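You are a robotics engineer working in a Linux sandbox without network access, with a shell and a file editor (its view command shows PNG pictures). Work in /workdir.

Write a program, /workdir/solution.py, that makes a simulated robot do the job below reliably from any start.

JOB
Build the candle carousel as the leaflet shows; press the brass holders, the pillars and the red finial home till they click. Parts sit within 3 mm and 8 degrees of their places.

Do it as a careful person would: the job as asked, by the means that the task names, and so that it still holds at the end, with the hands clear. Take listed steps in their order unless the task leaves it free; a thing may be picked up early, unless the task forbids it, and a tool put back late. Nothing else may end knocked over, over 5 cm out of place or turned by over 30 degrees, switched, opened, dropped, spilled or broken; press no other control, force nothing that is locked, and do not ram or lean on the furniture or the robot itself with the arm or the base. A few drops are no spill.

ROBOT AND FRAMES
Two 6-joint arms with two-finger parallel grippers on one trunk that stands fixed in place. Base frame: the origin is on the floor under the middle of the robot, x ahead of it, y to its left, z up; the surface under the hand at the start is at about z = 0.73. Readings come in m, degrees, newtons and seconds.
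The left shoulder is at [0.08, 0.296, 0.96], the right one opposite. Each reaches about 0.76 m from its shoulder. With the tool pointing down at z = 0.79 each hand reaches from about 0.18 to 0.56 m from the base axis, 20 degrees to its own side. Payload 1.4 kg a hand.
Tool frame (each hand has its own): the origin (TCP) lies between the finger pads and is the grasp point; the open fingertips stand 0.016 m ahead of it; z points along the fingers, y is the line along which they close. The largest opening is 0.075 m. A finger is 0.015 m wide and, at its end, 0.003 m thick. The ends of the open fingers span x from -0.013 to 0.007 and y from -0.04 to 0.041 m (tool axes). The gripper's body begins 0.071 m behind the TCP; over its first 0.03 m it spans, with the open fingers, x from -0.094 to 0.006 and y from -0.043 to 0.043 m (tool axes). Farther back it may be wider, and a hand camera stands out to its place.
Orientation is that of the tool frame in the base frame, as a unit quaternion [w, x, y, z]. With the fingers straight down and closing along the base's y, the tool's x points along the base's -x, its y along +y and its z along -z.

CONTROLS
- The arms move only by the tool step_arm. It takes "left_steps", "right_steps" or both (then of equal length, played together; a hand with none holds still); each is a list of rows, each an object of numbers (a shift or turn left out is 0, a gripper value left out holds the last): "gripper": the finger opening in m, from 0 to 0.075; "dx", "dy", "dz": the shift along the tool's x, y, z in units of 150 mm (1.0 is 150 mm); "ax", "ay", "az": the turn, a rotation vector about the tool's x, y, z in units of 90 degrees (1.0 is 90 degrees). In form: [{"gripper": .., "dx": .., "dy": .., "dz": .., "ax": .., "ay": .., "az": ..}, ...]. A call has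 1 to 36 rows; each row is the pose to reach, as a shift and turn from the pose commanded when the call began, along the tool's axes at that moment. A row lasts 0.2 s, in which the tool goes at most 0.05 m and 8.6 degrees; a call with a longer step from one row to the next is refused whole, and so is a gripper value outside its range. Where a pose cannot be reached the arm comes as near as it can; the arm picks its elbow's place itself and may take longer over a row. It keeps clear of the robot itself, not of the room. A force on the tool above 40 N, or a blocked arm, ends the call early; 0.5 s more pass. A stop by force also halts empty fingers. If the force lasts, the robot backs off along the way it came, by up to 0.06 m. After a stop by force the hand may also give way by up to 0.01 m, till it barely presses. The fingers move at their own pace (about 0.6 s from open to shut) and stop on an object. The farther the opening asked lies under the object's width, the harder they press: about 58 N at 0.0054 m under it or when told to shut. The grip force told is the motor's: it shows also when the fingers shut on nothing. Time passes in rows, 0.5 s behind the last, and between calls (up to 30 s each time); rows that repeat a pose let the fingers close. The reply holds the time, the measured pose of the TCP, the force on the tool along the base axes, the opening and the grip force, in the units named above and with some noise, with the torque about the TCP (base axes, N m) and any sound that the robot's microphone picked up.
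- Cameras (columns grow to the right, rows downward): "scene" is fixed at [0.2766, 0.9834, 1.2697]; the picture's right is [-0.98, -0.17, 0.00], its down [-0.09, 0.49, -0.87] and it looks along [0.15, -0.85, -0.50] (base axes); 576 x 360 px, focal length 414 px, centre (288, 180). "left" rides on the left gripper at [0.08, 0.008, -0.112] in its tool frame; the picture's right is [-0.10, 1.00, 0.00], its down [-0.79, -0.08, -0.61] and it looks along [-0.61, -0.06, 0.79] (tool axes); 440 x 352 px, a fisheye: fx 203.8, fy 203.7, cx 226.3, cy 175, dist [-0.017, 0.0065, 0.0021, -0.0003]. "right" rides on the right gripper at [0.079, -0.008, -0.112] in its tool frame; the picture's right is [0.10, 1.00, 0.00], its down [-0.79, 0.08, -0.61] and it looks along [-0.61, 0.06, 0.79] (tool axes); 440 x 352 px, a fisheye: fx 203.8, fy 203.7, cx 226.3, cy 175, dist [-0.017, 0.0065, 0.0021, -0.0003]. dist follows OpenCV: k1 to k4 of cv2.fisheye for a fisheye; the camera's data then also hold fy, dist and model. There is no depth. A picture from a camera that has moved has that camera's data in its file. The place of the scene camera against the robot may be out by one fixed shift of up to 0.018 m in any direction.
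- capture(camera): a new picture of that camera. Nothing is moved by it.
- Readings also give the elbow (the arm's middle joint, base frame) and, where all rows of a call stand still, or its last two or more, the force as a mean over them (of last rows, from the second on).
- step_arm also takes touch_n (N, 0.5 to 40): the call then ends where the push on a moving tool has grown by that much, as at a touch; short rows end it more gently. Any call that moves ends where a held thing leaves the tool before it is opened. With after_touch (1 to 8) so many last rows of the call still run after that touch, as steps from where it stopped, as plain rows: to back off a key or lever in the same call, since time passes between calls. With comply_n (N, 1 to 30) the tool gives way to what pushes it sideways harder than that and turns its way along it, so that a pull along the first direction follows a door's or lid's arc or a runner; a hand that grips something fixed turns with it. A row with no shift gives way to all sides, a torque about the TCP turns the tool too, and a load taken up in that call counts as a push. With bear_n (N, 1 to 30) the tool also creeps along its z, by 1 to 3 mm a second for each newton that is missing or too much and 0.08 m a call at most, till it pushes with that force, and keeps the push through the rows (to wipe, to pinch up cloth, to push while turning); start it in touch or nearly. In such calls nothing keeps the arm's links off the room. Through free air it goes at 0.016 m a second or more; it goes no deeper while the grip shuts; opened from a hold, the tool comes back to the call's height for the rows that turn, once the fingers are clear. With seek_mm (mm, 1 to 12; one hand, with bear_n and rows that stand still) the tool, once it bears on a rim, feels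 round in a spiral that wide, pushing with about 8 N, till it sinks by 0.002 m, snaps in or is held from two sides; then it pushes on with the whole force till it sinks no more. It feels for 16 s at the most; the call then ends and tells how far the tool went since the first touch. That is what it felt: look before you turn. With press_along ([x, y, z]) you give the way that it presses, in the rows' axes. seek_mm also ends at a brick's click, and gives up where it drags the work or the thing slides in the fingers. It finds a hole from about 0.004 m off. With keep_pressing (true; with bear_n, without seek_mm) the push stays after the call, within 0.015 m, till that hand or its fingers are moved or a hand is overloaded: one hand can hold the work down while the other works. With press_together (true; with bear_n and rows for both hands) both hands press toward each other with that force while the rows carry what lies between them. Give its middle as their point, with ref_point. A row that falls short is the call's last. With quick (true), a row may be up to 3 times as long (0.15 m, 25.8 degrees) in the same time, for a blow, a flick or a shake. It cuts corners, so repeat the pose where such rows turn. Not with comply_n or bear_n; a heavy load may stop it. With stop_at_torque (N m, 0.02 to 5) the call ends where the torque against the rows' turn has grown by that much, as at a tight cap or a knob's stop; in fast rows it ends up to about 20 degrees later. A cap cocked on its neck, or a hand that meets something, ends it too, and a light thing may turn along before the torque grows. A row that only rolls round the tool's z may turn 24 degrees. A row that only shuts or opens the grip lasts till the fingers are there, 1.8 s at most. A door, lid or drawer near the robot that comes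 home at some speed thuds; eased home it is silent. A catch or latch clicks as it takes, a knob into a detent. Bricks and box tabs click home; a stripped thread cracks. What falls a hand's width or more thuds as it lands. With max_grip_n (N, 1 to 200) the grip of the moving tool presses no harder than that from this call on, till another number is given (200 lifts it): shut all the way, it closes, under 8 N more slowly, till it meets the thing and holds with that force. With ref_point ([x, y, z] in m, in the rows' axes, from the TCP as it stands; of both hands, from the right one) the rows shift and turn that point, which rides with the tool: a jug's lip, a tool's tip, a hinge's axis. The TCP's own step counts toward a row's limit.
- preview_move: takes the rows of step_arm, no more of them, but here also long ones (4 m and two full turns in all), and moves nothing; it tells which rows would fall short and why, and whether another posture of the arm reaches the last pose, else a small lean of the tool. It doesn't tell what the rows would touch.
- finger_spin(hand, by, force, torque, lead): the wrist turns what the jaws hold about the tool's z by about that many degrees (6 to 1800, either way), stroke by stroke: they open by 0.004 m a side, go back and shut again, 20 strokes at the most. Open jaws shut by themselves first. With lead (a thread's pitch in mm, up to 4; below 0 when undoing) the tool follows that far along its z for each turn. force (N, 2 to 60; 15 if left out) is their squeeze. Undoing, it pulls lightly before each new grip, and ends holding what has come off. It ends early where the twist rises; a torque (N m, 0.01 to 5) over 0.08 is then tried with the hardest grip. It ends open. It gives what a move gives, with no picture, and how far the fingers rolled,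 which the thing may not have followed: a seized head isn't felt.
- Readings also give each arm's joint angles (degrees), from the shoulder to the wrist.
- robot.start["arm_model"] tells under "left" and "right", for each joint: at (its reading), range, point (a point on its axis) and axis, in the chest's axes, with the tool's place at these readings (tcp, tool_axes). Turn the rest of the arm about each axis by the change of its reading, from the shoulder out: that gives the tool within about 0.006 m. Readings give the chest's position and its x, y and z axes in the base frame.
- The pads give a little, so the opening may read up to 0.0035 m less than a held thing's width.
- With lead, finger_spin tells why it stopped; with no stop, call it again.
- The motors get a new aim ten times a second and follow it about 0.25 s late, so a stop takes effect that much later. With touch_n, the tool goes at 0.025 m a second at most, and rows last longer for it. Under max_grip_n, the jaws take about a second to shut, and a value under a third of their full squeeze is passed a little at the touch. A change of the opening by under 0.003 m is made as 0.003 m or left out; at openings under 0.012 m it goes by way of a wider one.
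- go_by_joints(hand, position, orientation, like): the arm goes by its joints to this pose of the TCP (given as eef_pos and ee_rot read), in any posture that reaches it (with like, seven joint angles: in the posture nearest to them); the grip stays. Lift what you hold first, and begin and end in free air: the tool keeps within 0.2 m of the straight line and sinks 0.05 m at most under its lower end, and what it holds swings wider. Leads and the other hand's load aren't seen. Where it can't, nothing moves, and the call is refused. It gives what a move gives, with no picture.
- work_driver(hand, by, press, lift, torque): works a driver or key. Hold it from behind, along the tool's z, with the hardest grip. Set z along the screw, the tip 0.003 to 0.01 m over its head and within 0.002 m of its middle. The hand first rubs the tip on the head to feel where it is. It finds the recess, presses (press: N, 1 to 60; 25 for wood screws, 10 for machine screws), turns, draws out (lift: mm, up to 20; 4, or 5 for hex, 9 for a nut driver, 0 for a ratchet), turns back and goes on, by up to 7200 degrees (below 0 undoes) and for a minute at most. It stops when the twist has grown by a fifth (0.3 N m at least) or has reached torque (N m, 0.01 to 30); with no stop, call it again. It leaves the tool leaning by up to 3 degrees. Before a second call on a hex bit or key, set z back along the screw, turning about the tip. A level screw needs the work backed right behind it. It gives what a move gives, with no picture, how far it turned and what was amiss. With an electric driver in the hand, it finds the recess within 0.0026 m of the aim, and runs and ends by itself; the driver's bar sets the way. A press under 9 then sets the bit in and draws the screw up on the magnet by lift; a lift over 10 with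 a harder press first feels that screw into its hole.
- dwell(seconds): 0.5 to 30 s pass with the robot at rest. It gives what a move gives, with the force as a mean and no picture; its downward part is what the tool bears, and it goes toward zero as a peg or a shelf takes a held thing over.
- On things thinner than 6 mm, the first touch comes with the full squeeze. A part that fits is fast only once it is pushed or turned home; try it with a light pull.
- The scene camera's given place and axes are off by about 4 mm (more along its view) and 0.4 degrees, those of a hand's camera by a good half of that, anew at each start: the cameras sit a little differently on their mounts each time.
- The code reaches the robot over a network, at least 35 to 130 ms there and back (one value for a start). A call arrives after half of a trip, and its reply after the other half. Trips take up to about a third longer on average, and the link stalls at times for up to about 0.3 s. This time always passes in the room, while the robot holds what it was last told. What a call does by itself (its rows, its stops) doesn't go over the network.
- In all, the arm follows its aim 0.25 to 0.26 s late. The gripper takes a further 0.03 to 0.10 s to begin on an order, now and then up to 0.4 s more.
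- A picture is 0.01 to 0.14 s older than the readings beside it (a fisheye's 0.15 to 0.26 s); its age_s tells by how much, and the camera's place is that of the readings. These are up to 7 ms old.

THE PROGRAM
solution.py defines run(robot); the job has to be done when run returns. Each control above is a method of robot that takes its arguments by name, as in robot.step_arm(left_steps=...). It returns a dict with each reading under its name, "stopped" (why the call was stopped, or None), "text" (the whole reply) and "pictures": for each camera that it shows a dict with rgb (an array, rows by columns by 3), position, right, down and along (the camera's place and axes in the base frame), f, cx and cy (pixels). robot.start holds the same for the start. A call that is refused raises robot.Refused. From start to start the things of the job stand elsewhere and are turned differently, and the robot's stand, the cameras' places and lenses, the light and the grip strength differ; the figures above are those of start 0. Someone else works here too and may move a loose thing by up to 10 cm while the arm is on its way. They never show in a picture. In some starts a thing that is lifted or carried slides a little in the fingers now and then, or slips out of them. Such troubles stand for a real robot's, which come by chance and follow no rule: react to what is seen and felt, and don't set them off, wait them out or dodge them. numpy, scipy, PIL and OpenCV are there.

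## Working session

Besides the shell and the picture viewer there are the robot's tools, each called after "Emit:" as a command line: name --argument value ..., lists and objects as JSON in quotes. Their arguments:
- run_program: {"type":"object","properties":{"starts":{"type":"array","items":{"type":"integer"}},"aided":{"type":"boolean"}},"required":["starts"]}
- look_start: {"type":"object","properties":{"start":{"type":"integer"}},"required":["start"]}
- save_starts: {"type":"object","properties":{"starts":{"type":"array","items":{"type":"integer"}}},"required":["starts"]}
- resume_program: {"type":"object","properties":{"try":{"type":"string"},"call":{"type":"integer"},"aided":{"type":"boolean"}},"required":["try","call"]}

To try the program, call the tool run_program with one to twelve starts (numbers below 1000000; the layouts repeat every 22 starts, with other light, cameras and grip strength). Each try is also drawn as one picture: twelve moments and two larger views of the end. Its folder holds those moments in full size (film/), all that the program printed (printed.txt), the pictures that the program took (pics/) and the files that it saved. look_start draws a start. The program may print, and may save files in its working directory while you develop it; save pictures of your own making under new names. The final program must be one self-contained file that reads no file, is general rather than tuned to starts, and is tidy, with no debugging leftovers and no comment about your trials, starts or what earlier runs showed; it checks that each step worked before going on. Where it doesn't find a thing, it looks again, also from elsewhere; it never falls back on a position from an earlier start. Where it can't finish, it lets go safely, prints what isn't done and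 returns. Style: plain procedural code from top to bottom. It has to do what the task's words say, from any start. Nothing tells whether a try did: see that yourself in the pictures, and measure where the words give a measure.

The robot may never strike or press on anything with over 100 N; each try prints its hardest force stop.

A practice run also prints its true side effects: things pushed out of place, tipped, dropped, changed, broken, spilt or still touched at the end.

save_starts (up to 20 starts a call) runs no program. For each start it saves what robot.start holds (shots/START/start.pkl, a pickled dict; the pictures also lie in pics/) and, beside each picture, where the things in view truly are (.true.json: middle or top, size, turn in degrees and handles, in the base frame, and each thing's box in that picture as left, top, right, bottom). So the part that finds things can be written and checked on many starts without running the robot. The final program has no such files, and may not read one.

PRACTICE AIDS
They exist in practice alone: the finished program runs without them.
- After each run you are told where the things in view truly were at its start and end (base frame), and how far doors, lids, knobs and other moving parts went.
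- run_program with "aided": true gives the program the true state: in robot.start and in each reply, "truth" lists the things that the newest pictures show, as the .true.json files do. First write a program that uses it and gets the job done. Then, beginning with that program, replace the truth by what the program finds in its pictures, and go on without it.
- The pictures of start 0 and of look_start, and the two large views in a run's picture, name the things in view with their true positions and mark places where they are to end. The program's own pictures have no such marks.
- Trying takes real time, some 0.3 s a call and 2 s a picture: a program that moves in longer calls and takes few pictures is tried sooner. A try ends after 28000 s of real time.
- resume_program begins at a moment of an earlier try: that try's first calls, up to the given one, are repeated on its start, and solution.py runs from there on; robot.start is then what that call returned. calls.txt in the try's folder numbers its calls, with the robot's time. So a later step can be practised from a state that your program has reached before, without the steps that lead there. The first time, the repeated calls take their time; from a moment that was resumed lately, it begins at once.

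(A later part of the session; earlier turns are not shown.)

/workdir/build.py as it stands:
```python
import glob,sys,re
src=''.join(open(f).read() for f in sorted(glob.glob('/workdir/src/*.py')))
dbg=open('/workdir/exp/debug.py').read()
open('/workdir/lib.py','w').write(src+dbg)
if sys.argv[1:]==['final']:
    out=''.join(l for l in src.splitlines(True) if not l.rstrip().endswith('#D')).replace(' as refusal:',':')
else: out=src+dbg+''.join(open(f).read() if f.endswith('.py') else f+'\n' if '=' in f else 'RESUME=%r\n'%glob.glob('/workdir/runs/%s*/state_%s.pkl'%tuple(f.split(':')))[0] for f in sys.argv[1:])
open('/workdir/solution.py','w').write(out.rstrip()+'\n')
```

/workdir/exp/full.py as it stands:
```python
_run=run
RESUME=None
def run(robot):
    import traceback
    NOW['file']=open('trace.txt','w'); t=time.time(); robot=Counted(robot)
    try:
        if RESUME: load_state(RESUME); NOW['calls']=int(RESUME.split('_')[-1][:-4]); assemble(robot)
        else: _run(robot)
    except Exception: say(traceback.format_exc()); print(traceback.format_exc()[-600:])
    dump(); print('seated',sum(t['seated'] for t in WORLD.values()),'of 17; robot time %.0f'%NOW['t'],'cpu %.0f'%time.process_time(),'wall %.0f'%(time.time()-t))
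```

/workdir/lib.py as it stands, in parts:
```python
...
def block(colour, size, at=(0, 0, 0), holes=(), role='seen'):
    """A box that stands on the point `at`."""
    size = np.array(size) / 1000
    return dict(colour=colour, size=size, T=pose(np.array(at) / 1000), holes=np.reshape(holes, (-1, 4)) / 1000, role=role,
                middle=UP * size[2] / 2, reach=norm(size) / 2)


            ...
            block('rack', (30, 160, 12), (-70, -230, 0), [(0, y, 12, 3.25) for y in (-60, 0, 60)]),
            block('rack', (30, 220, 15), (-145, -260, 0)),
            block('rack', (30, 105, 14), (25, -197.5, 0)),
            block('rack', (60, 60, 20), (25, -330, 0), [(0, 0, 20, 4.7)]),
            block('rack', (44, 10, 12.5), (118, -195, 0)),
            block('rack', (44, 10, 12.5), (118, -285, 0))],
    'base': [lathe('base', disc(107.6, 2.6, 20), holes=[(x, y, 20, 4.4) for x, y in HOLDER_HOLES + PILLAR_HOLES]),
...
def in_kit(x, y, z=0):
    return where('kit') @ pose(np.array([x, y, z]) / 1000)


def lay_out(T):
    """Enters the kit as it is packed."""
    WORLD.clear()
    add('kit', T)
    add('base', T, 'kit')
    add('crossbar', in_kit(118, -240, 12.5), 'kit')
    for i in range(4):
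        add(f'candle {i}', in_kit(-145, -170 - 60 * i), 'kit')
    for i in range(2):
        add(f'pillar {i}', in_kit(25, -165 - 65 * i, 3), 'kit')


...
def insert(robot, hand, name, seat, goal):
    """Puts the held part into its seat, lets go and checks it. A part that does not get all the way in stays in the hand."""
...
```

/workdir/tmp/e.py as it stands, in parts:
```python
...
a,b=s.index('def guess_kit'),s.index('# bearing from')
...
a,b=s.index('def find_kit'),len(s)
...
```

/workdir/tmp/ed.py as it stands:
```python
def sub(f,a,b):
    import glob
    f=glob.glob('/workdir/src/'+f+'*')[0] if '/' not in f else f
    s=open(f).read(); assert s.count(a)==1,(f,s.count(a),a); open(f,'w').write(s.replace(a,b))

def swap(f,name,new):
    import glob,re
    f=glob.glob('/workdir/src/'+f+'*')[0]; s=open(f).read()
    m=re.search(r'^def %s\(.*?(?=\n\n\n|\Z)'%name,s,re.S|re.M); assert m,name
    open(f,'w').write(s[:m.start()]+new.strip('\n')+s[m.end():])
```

```bash
cd /workdir && python - <<'EOF'
import sys; sys.path.insert(0,'tmp')
from ed import *
sub('20', "block('rack', (60, 60, 20), (25, -330, 0), [(0, 0, 20, 4.7)]),", "block('rack', (60, 60, 28), (25, -330, 0), [(0, 0, 28, 4.7)]),")
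sub('20', "block('rack', (44, 10, 12.5), (118, -195, 0)),", "block('rack', (40, 12, 12), (118, -200, 0)),")
sub('20', "block('rack', (44, 10, 12.5), (118, -285, 0))]", "block('rack', (40, 12, 12), (118, -280, 0))]")
sub('20', "block('rack', (30, 220, 15), (-145, -260, 0)),", "block('rack', (30, 220, 15.6), (-145, -260, 0), [(0, y, 15.6, 7.7) for y in (-90, -30, 30, 90)]),")
sub('20', "block('rack', (30, 105, 14), (25, -197.5, 0)),", "block('rack', (30, 105, 14), (25, -197.5, 0), [(0, y, 14, 4.7) for y in (-32.5, 32.5)]),")
sub('70', "in_kit(118, -240, 12.5)", "in_kit(118, -240, 12)")
EOF
python build.py exp/full.py; cd tmp; (OMP_NUM_THREADS=1 python k1.py 030_start87 030_start74 > o1.txt 2>&1 & OMP_NUM_THREADS=1 python k1.py 030_start66 030_start81 > o2.txt 2>&1; wait); cat o1.txt o2.txt | grep -v "135\|-70"; cd ..; python tmp/show.py 030_start87 2 0 1.5 183 185; cp tmp/a.png tmp/b.png;  python tmp/show.py 030_start71 2 0 1.5 54 55; python -c "
import cv2,numpy as np
cv2.imwrite('tmp/a.png',np.vstack([cv2.imread('tmp/b.png'),cv2.imread('tmp/a.png')]))"
```

```text
030_start87 40
   [-20.   0.] [340. 800.  12.] dx dy dh dsx dsy [ 0.1  8.1 -0.6 -0.7 13.8]
   [-145. -260.] [ 30.  220.   15.6] dx dy dh dsx dsy [-0.1 -0.   0.   0.   0.1]
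   [  25.  -197.5] [ 30. 105.  14.] dx dy dh dsx dsy [-0.1  0.1  0.1 -0.   0.1]
   [  25. -330.] [60. 60. 28.] dx dy dh dsx dsy [-0.  -0.1  0.3 -0.1 -0.3]
   [ 118. -200.] [40. 12. 12.] dx dy dh dsx dsy [ 0.  -0.2  0.6 -0.5 -0.3]
   [ 118. -280.] [40. 12. 12.] dx dy dh dsx dsy [ 0.1  0.   0.8  0.  -0.8]
030_start74 44
   [-20.   0.] [340. 800.  12.] dx dy dh dsx dsy [ 0.6  0.9 -0.6 -0.6 -0.1]
   [-145. -260.] [ 30.  220.   15.6] dx dy dh dsx dsy [-0.   0.1 -0.2  0.1 -0.1]
   [  25.  -197.5] [ 30. 105.  14.] dx dy dh dsx dsy [ 0.   0.2 -0.1  0.2 -0.1]
   [  25. -330.] [60. 60. 28.] dx dy dh dsx dsy [-0.  -0.3 -0.  -0.  -0.1]
   [ 118. -200.] [40. 12. 12.] dx dy dh dsx dsy [ 0.8  0.2 -0.8  0.5 -2.1]
   [ 118. -280.] [40. 12. 12.] dx dy dh dsx dsy [ 1.1  0.4 -0.5  0.3 -0.3]
030_start66 70
   [-20.   0.] [340. 800.  12.] dx dy dh dsx dsy [ 0.2  0.7 -0.5 -1.3 -0.8]
   [-145. -260.] [ 30.  220.   15.6] dx dy dh dsx dsy [-0.1 -0.2  0.1  0.2  0.1]
   [  25.  -197.5] [ 30. 105.  14.] dx dy dh dsx dsy [ 0.   0.2  0.3 -0.1 -0.4]
   [  25. -330.] [60. 60. 28.] dx dy dh dsx dsy [-0.   0.   0.1  0.1  0. ]
   [ 118. -200.] [40. 12. 12.] dx dy dh dsx dsy [ 0.3  0.4  0.   0.2 -0.6]
   [ 118. -280.] [40. 12. 12.] dx dy dh dsx dsy [ 1.   0.3 -0.2  0.5 -0.2]
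030_start81 46
   [-20.   0.] [340. 800.  12.] dx dy dh dsx dsy [ 0.5  0.5 -0.7 -0.7  0.8]
   [-145. -260.] [ 30.  220.   15.6] dx dy dh dsx dsy [-0.1 -0.   0.1  0.1  0.1]
   [  25.  -197.5] [ 30. 105.  14.] dx dy dh dsx dsy [ 0.2  0.1 -0.1  0.3 -0.2]
   [  25. -330.] [60. 60. 28.] dx dy dh dsx dsy [ 0.1 -0.2 -0.1 -0.2 -0.2]
   [ 118. -200.] [40. 12. 12.] dx dy dh dsx dsy [ 0.8 -0.3 -0.5 -0.8 -0.2]
   [ 118. -280.] [40. 12. 12.] dx dy dh dsx dsy [ 0.5  0.  -0.4 -0.5 -0.5]
```

View /workdir/tmp/a.png

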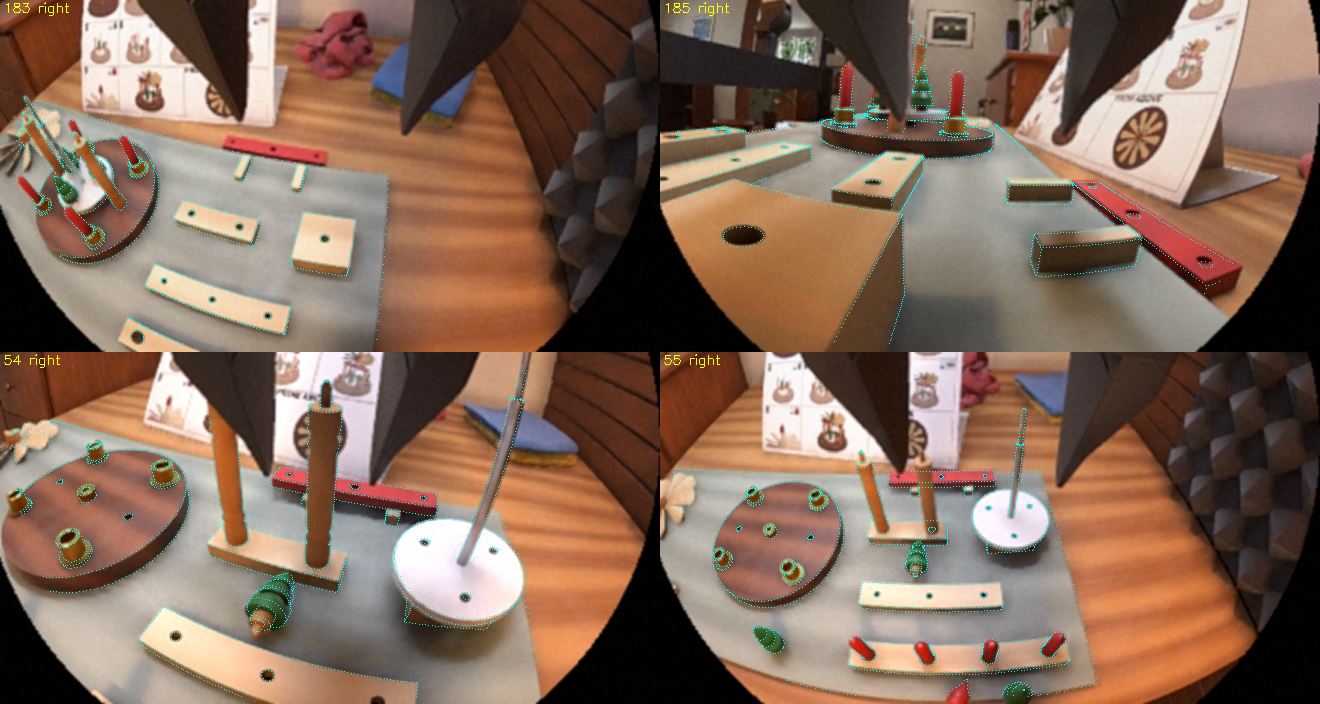

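```bash
cd /workdir && ls && wc -l src/* && ls runs 2>/dev/null | tail -20
```

```text
__pycache__
build.py
dev
exp
lib.py
pics
runs
shots
solution.py
src
start0
tmp
   154 src/10_math.py
   105 src/20_model.py
   308 src/30_vision.py
   162 src/40_space.py
   313 src/50_arm.py
    40 src/60_watch.py
   111 src/70_find.py
   259 src/72_seek.py
   145 src/80_plan.py
   454 src/85_handle.py
    58 src/87_turn.py
   127 src/90_run.py
  2236 total
029_start53
029_start54
029_start56
029_start59
029_start60
029_start61
029_start64
029_start65
030_start66
030_start69
030_start70
030_start71
030_start74
030_start75
030_start77
030_start78
030_start81
030_start82
030_start85
030_start87
```

```bash
cd /workdir && cat src/10_math* src/20_model*
```

```text
"""Builds the candle carousel from its kit with two soft arms and their hand cameras.

Every picture is matched against a model of the kit, which tells where the camera, and so the hand, truly is.
Parts are found by colour and measured by their edges. Lengths are in metres unless a table says mm.
"""
import functools
import itertools

import cv2
import numpy as np
from scipy.linalg import block_diag
from scipy.spatial.transform import Rotation

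# ---------------------------------------------------------------- poses

UP = np.array([0., 0., 1.])
RNG = np.random.default_rng(0)
WORLD = {}  # the things, by name
ARM = {}  # what is known of each arm
SOUNDS = []  # what the microphone picked up
TRIED = {}  # for each part, the tool poses with which it could not be taken


def norm(v):
    return np.linalg.norm(v, axis=-1)


def unit(v):
    return v / (norm(v)[..., None] + 1e-12)


def turn(v):
    return Rotation.from_rotvec(v).as_matrix()


def rotvec(R):
    return Rotation.from_matrix(R).as_rotvec()


def angle(a, b):
    return np.degrees(np.arccos(np.clip(np.sum(unit(a) * unit(b), -1), -1, 1)))


def pose(o=(0, 0, 0), R=np.eye(3)):
    o, R = np.asarray(o, float), np.asarray(R, float)
    T = np.zeros(np.broadcast_shapes(o.shape[:-1], R.shape[:-2]) + (4, 4))
    T[..., :3, :3], T[..., :3, 3], T[..., 3, 3] = R, o, 1
    return T


def spin(axis, a):
    """Poses that turn by the angles a about the x, y or z axis (0, 1 or 2)."""
    a = np.asarray(a, float)
    i, j = (axis + 1) % 3, (axis + 2) % 3
    T = pose(np.zeros(a.shape + (3,)))
    T[..., i, i] = T[..., j, j] = np.cos(a)
    T[..., j, i], T[..., i, j] = np.sin(a), -np.sin(a)
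    return T


def inv(T):
    R = np.swapaxes(T[..., :3, :3], -1, -2)
    return pose(-(R @ T[..., :3, 3:])[..., 0], R)


def apply(T, X):
    return np.asarray(X, float) @ np.swapaxes(T[..., :3, :3], -1, -2) + (T[..., None, :3, 3] if T.ndim > 2 else T[:3, 3])


def moved(T, x):
    """T shifted by x[:3] and turned by x[3:] about its own origin, in world axes."""
    return pose(T[:3, 3] + x[:3], turn(x[3:]) @ T[:3, :3])


def change(T0, T1):
    return np.r_[T1[:3, 3] - T0[:3, 3], rotvec(T1[:3, :3] @ T0[:3, :3].T)]


def aligned(a, b):
    """The smallest turn that takes the direction a to b."""
    return turn(unit(np.cross(a, b) + 1e-9) * np.radians(angle(a, b)))


def spread(shift, rotation):
    """A pose covariance from standard deviations in mm and degrees."""
    return np.diag(np.r_[np.broadcast_to(shift, 3) / 1000, np.radians(np.broadcast_to(rotation, 3))] ** 2)


# ---------------------------------------------------------------- arm kinematics

SIDE = {'left': 1, 'right': -1}
OTHER = {'left': 'right', 'right': 'left'}
SHOULDER = {hand: np.array([.06, .3 * side, .96]) for hand, side in SIDE.items()}
LOW = np.radians([-120, -80, 30, -85, -84, -114])
HIGH = np.radians([120, 112, 165, 85, 84, 114])
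LINKS = [(0, 0, 0), (.02, 0, 0), (0, 0, .264), (-.06, 0, .245), (0, 0, .074), (0, 0, 0)]
AXES = [2, 1, 1, 1, 0, 2]
TCP = np.array([.044, 0, .1663])


def shoulder(hand):
    return SHOULDER[hand] + ARM[hand]['error'][6:9]


def chain(hand, q):
    """The frames of the six joints and of the tool."""
    T, frames = pose(shoulder(hand)), []
    for j in range(6):
        T = T @ pose(LINKS[j]) @ spin(AXES[j], q[..., j])
        frames.append(T)
    return frames + [T @ pose(TCP)]


def forward(hand, q):
    return chain(hand, q)[-1]


def jacobian(hand, q, point):
    frames = chain(hand, q)
    axes = np.array([T[:3, a] for T, a in zip(frames, AXES)])
    return np.vstack([np.cross(axes, point - np.array([T[:3, 3] for T in frames[:6]])).T, axes.T])


def inverse(hand, T):
    """Joint angles for tool poses; where the arm is too short, its elbow is straight and beyond the limit."""
    w = T[..., :3, 3] - T[..., :3, :3] @ TCP - shoulder(hand)
    q1 = np.arctan2(w[..., 1], w[..., 0])
    M = spin(2, -q1) @ T
    pitch = np.arctan2(-M[..., 2, 2], M[..., 0, 2]) + np.pi / 2
    x = np.hypot(w[..., 0], w[..., 1]) - .02 - .074 * np.sin(pitch)
    z = w[..., 2] - .074 * np.cos(pitch)
    upper, lower = .264, np.hypot(.06, .245)
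    c = (x * x + z * z - upper ** 2 - lower ** 2) / (2 * upper * lower)
    bend = np.arccos(np.clip(c, -1, 1))
    q2 = np.arctan2(x, z) - np.arctan2(lower * np.sin(bend), upper + lower * np.cos(bend))
    q3 = bend + np.arctan2(.06, .245)
    q5 = np.arcsin(np.clip(-M[..., 1, 2], -1, 1))
    return np.stack([q1, q2, q3, pitch - q2 - q3, q5, np.arctan2(M[..., 1, 0], M[..., 1, 1])], -1)


def leeway(q):
    """Degrees to the nearest joint limit."""
    return np.degrees(np.minimum(q - LOW, HIGH - q).min(-1))


def pointing(point, yaw, tilt):
    """The tool pose whose fingers lean `tilt` degrees from straight down toward the bearing `yaw`."""
    return pose(point) @ spin(2, np.radians(yaw)) @ spin(1, np.radians(180 - np.asarray(tilt)))


def bearing(hand, point):
    return np.degrees(np.arctan2(point[1] - shoulder(hand)[1], point[0] - shoulder(hand)[0]))


# ---------------------------------------------------------------- the kit (mm)

# log(red / green), log(green / blue) and log brightness of each material against the mat, and how much its hue, warmth and brightness vary
MATERIALS = {'mat': (0, 0, 0, .015, .05, .25), 'table': (.34, .26, -.3, .035, .09, .3), 'base': (.3, .06, -.3, .02, .06, .2),
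             'rack': (.14, .17, .05, .022, .06, .3), 'wood': (.44, .52, -.55, .03, .09, .25), 'brass': (.3, .72, -.6, .075, .1, .42),
             'red': (1.15, .15, -.9, .1, .13, .36), 'green': (-.39, .59, -1, .09, .09, .25), 'white': (.06, -.01, .1, .022, .04, .3),
             'steel': (.17, .06, -.3, .018, .05, .25), 'room': (.3, .2, -.9, .1, .2, .6)}


def lathe(colour, profile, at=(0, 0, 0), holes=(), role='seen'):
    """A turned body from its (radius, height) profile; holes are (x, y, z, radius), and those at z = 0 face down."""
    P = np.array(profile, float) / 1000
    solids = [(max(a[0], b[0]), a[1], b[1]) for a, b in zip(P[:-1], P[1:]) if b[1] > a[1] + .001]
    return dict(colour=colour, profile=P, T=pose(np.array(at) / 1000), holes=np.reshape(holes, (-1, 4)) / 1000, role=role, solids=solids,
                middle=UP * (P[:, 1].min() + P[:, 1].max()) / 2, reach=np.hypot(P[:, 0].max(), np.ptp(P[:, 1]) / 2))


def block(colour, size, at=(0, 0, 0), holes=(), role='seen'):
    """A box that stands on the point `at`."""
    size = np.array(size) / 1000
    return dict(colour=colour, size=size, T=pose(np.array(at) / 1000), holes=np.reshape(holes, (-1, 4)) / 1000, role=role,
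                middle=UP * size[2] / 2, reach=norm(size) / 2)


def plate(colour, half, T):
    """A flat convex blade from the corners on its y > 0 side."""
    corners = np.array([(x, -y, 0) for x, y in half] + [(x, y, 0) for x, y in half[::-1]]) / 1000
    return dict(colour=colour, corners=corners, T=T, holes=(), role='thin', middle=corners.mean(0), reach=norm(corners - corners.mean(0)).max())


def disc(radius, low, high):
    return [(0, low), (radius, low), (radius, high), (0, high)]


MAT = .742
TABLE = .73
HOLDER_HOLES = [(61, 61), (61, -61), (-61, 61), (-61, -61)]
PILLAR_HOLES = [(0, 66), (0, -66)]
FIR_HOLES = [(31 * np.cos(a), 31 * np.sin(a)) for a in np.radians([60, 180, 300])]
SHAPES = {
    'kit': [block('mat', (340, 800, 12), (-20, 0, -12)),
            block('table', (800, 1100, 30), (165, -105, -42), role='backdrop'),
            block('room', (400, 1100, 70), (375, -105, -12), role='solid'),
            block('room', (400, 1100, 330), (405, -105, -12), role='solid'),
            block('room', (1600, 200, 1000), (-200, -685, -100), role='solid'),
            block('room', (1600, 1600, 100), (-200, 0, 620), role='solid'),
            block('rack', (30, 220, 12), (-135, 260, 0), [(0, y, 12, 4.7) for y in (-90, -30, 30, 90)]),
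            block('rack', (30, 160, 12), (-70, -230, 0), [(0, y, 12, 3.25) for y in (-60, 0, 60)]),
            block('rack', (30, 220, 15.6), (-145, -260, 0), [(0, y, 15.6, 7.7) for y in (-90, -30, 30, 90)]),
            block('rack', (30, 105, 14), (25, -197.5, 0), [(0, y, 14, 4.7) for y in (-32.5, 32.5)]),
            block('rack', (60, 60, 28), (25, -330, 0), [(0, 0, 28, 4.7)]),
            block('rack', (40, 12, 12), (118, -200, 0)),
            block('rack', (40, 12, 12), (118, -280, 0))],
    'base': [lathe('base', disc(107.6, 2.6, 20), holes=[(x, y, 20, 4.4) for x, y in HOLDER_HOLES + PILLAR_HOLES]),
             lathe('brass', disc(9.9, 20.4, 29.3), holes=[(0, 0, 29.3, 4.5)])],
    'holder': [lathe('brass', [(0, 0), (2.6, 0), (3.8, 1.7), (3.8, 10.6), (15, 10.6), (15, 13), (10.8, 13), (10.8, 28), (0, 28)], holes=[(0, 0, 28, 8)])],
    'pillar': [lathe('wood', [(0, 0), (2.3, 0), (3.9, 1.7), (3.9, 11), (9, 11), (9, 25), (7.6, 29.5), (9, 34), (7.6, 39.5), (8.5, 44), (8.5, 94),
                              (7.6, 99), (9, 104), (7.6, 109), (9, 113), (9, 126), (2.9, 126), (2.9, 136.5), (1.5, 140), (0, 140)])],
    'turntable': [lathe('white', disc(48.2, 26.6, 34), holes=[(x, y, 34, 3) for x, y in FIR_HOLES]),
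                  lathe('steel', [(0, 0), (.8, 0), (3.9, 4.5), (3.9, 30), (3.5, 30), (3.5, 146), (2, 146), (2, 184.5), (1, 186), (0, 186)])],
    'fir': [lathe('green', [(0, 16), (13, 16), (13, 25), (8.3, 32), (10.5, 32), (10.5, 37), (6, 45), (7.3, 45), (7.3, 47.5), (.6, 60), (0, 60)]),
            lathe('wood', [(0, 0), (1.2, 0), (2.5, 1.5), (2.5, 7), (6.5, 7), (6.5, 16), (0, 16)])],
    'candle': [lathe('red', [(0, 0), (7, 0), (7, 57.7), (1.8, 65), (0, 65)])],
    'crossbar': [block('red', (24, 160, 10.3), holes=[(0, -66, 10.3, 3.1), (0, 0, 10.3, 4.1), (0, 66, 10.3, 3.1)])],
    'fan': [lathe('wood', disc(15, 0, 31), holes=[(0, 0, 31, 2.45), (0, 0, 0, 2.45)]), lathe('rack', disc(93, 4, 14.5), role='solid')]
    + [plate('rack', [(14, 4.6), (81.1, 17.1), (93, 10.2)], spin(2, a) @ pose(UP * .011) @ spin(0, .422)) for a in np.radians(range(0, 360, 36))],
    'finial': [lathe('red', [(0, 0), (9.8, 0), (9.8, 13), (5.1, 19.2), (.7, 30), (0, 30)], holes=[(0, 0, 0, 2.3)])],
}


def add(name, T, parent=None):
    """Enters a thing, or its new pose T; it rides on its parent, which is a thing or a hand."""
    thing = WORLD.setdefault(name, dict(kind=name.split()[0], views=[], lead=1, boldness=0, presses=0, share=1, roll=0, seat=None, seated=False))
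    thing.update(T=T if parent is None else inv(where(parent)) @ T, parent=parent)


def where(name):
    if name in SIDE:
        return ARM[name]['T']
    thing = WORLD[name]
    return thing['T'] if thing['parent'] is None else where(thing['parent']) @ thing['T']


def put(name, T):
    add(name, T, WORLD[name]['parent'])


def seated(name):
    return name in WORLD and WORLD[name]['seated']


def family(name):
    """The thing and all that it rides on."""
    return [name] + (family(WORLD[name]['parent']) if name in WORLD and WORLD[name]['parent'] else [])


def bodies(roles, without=()):
    found = []
    for name, thing in WORLD.items():
        T, names = where(name), family(name)
        if not set(names) & set(without):
            found += [dict(b, T=T @ b['T'], names=names) for b in SHAPES[thing['kind']] if b['role'] in roles]
    return found
```

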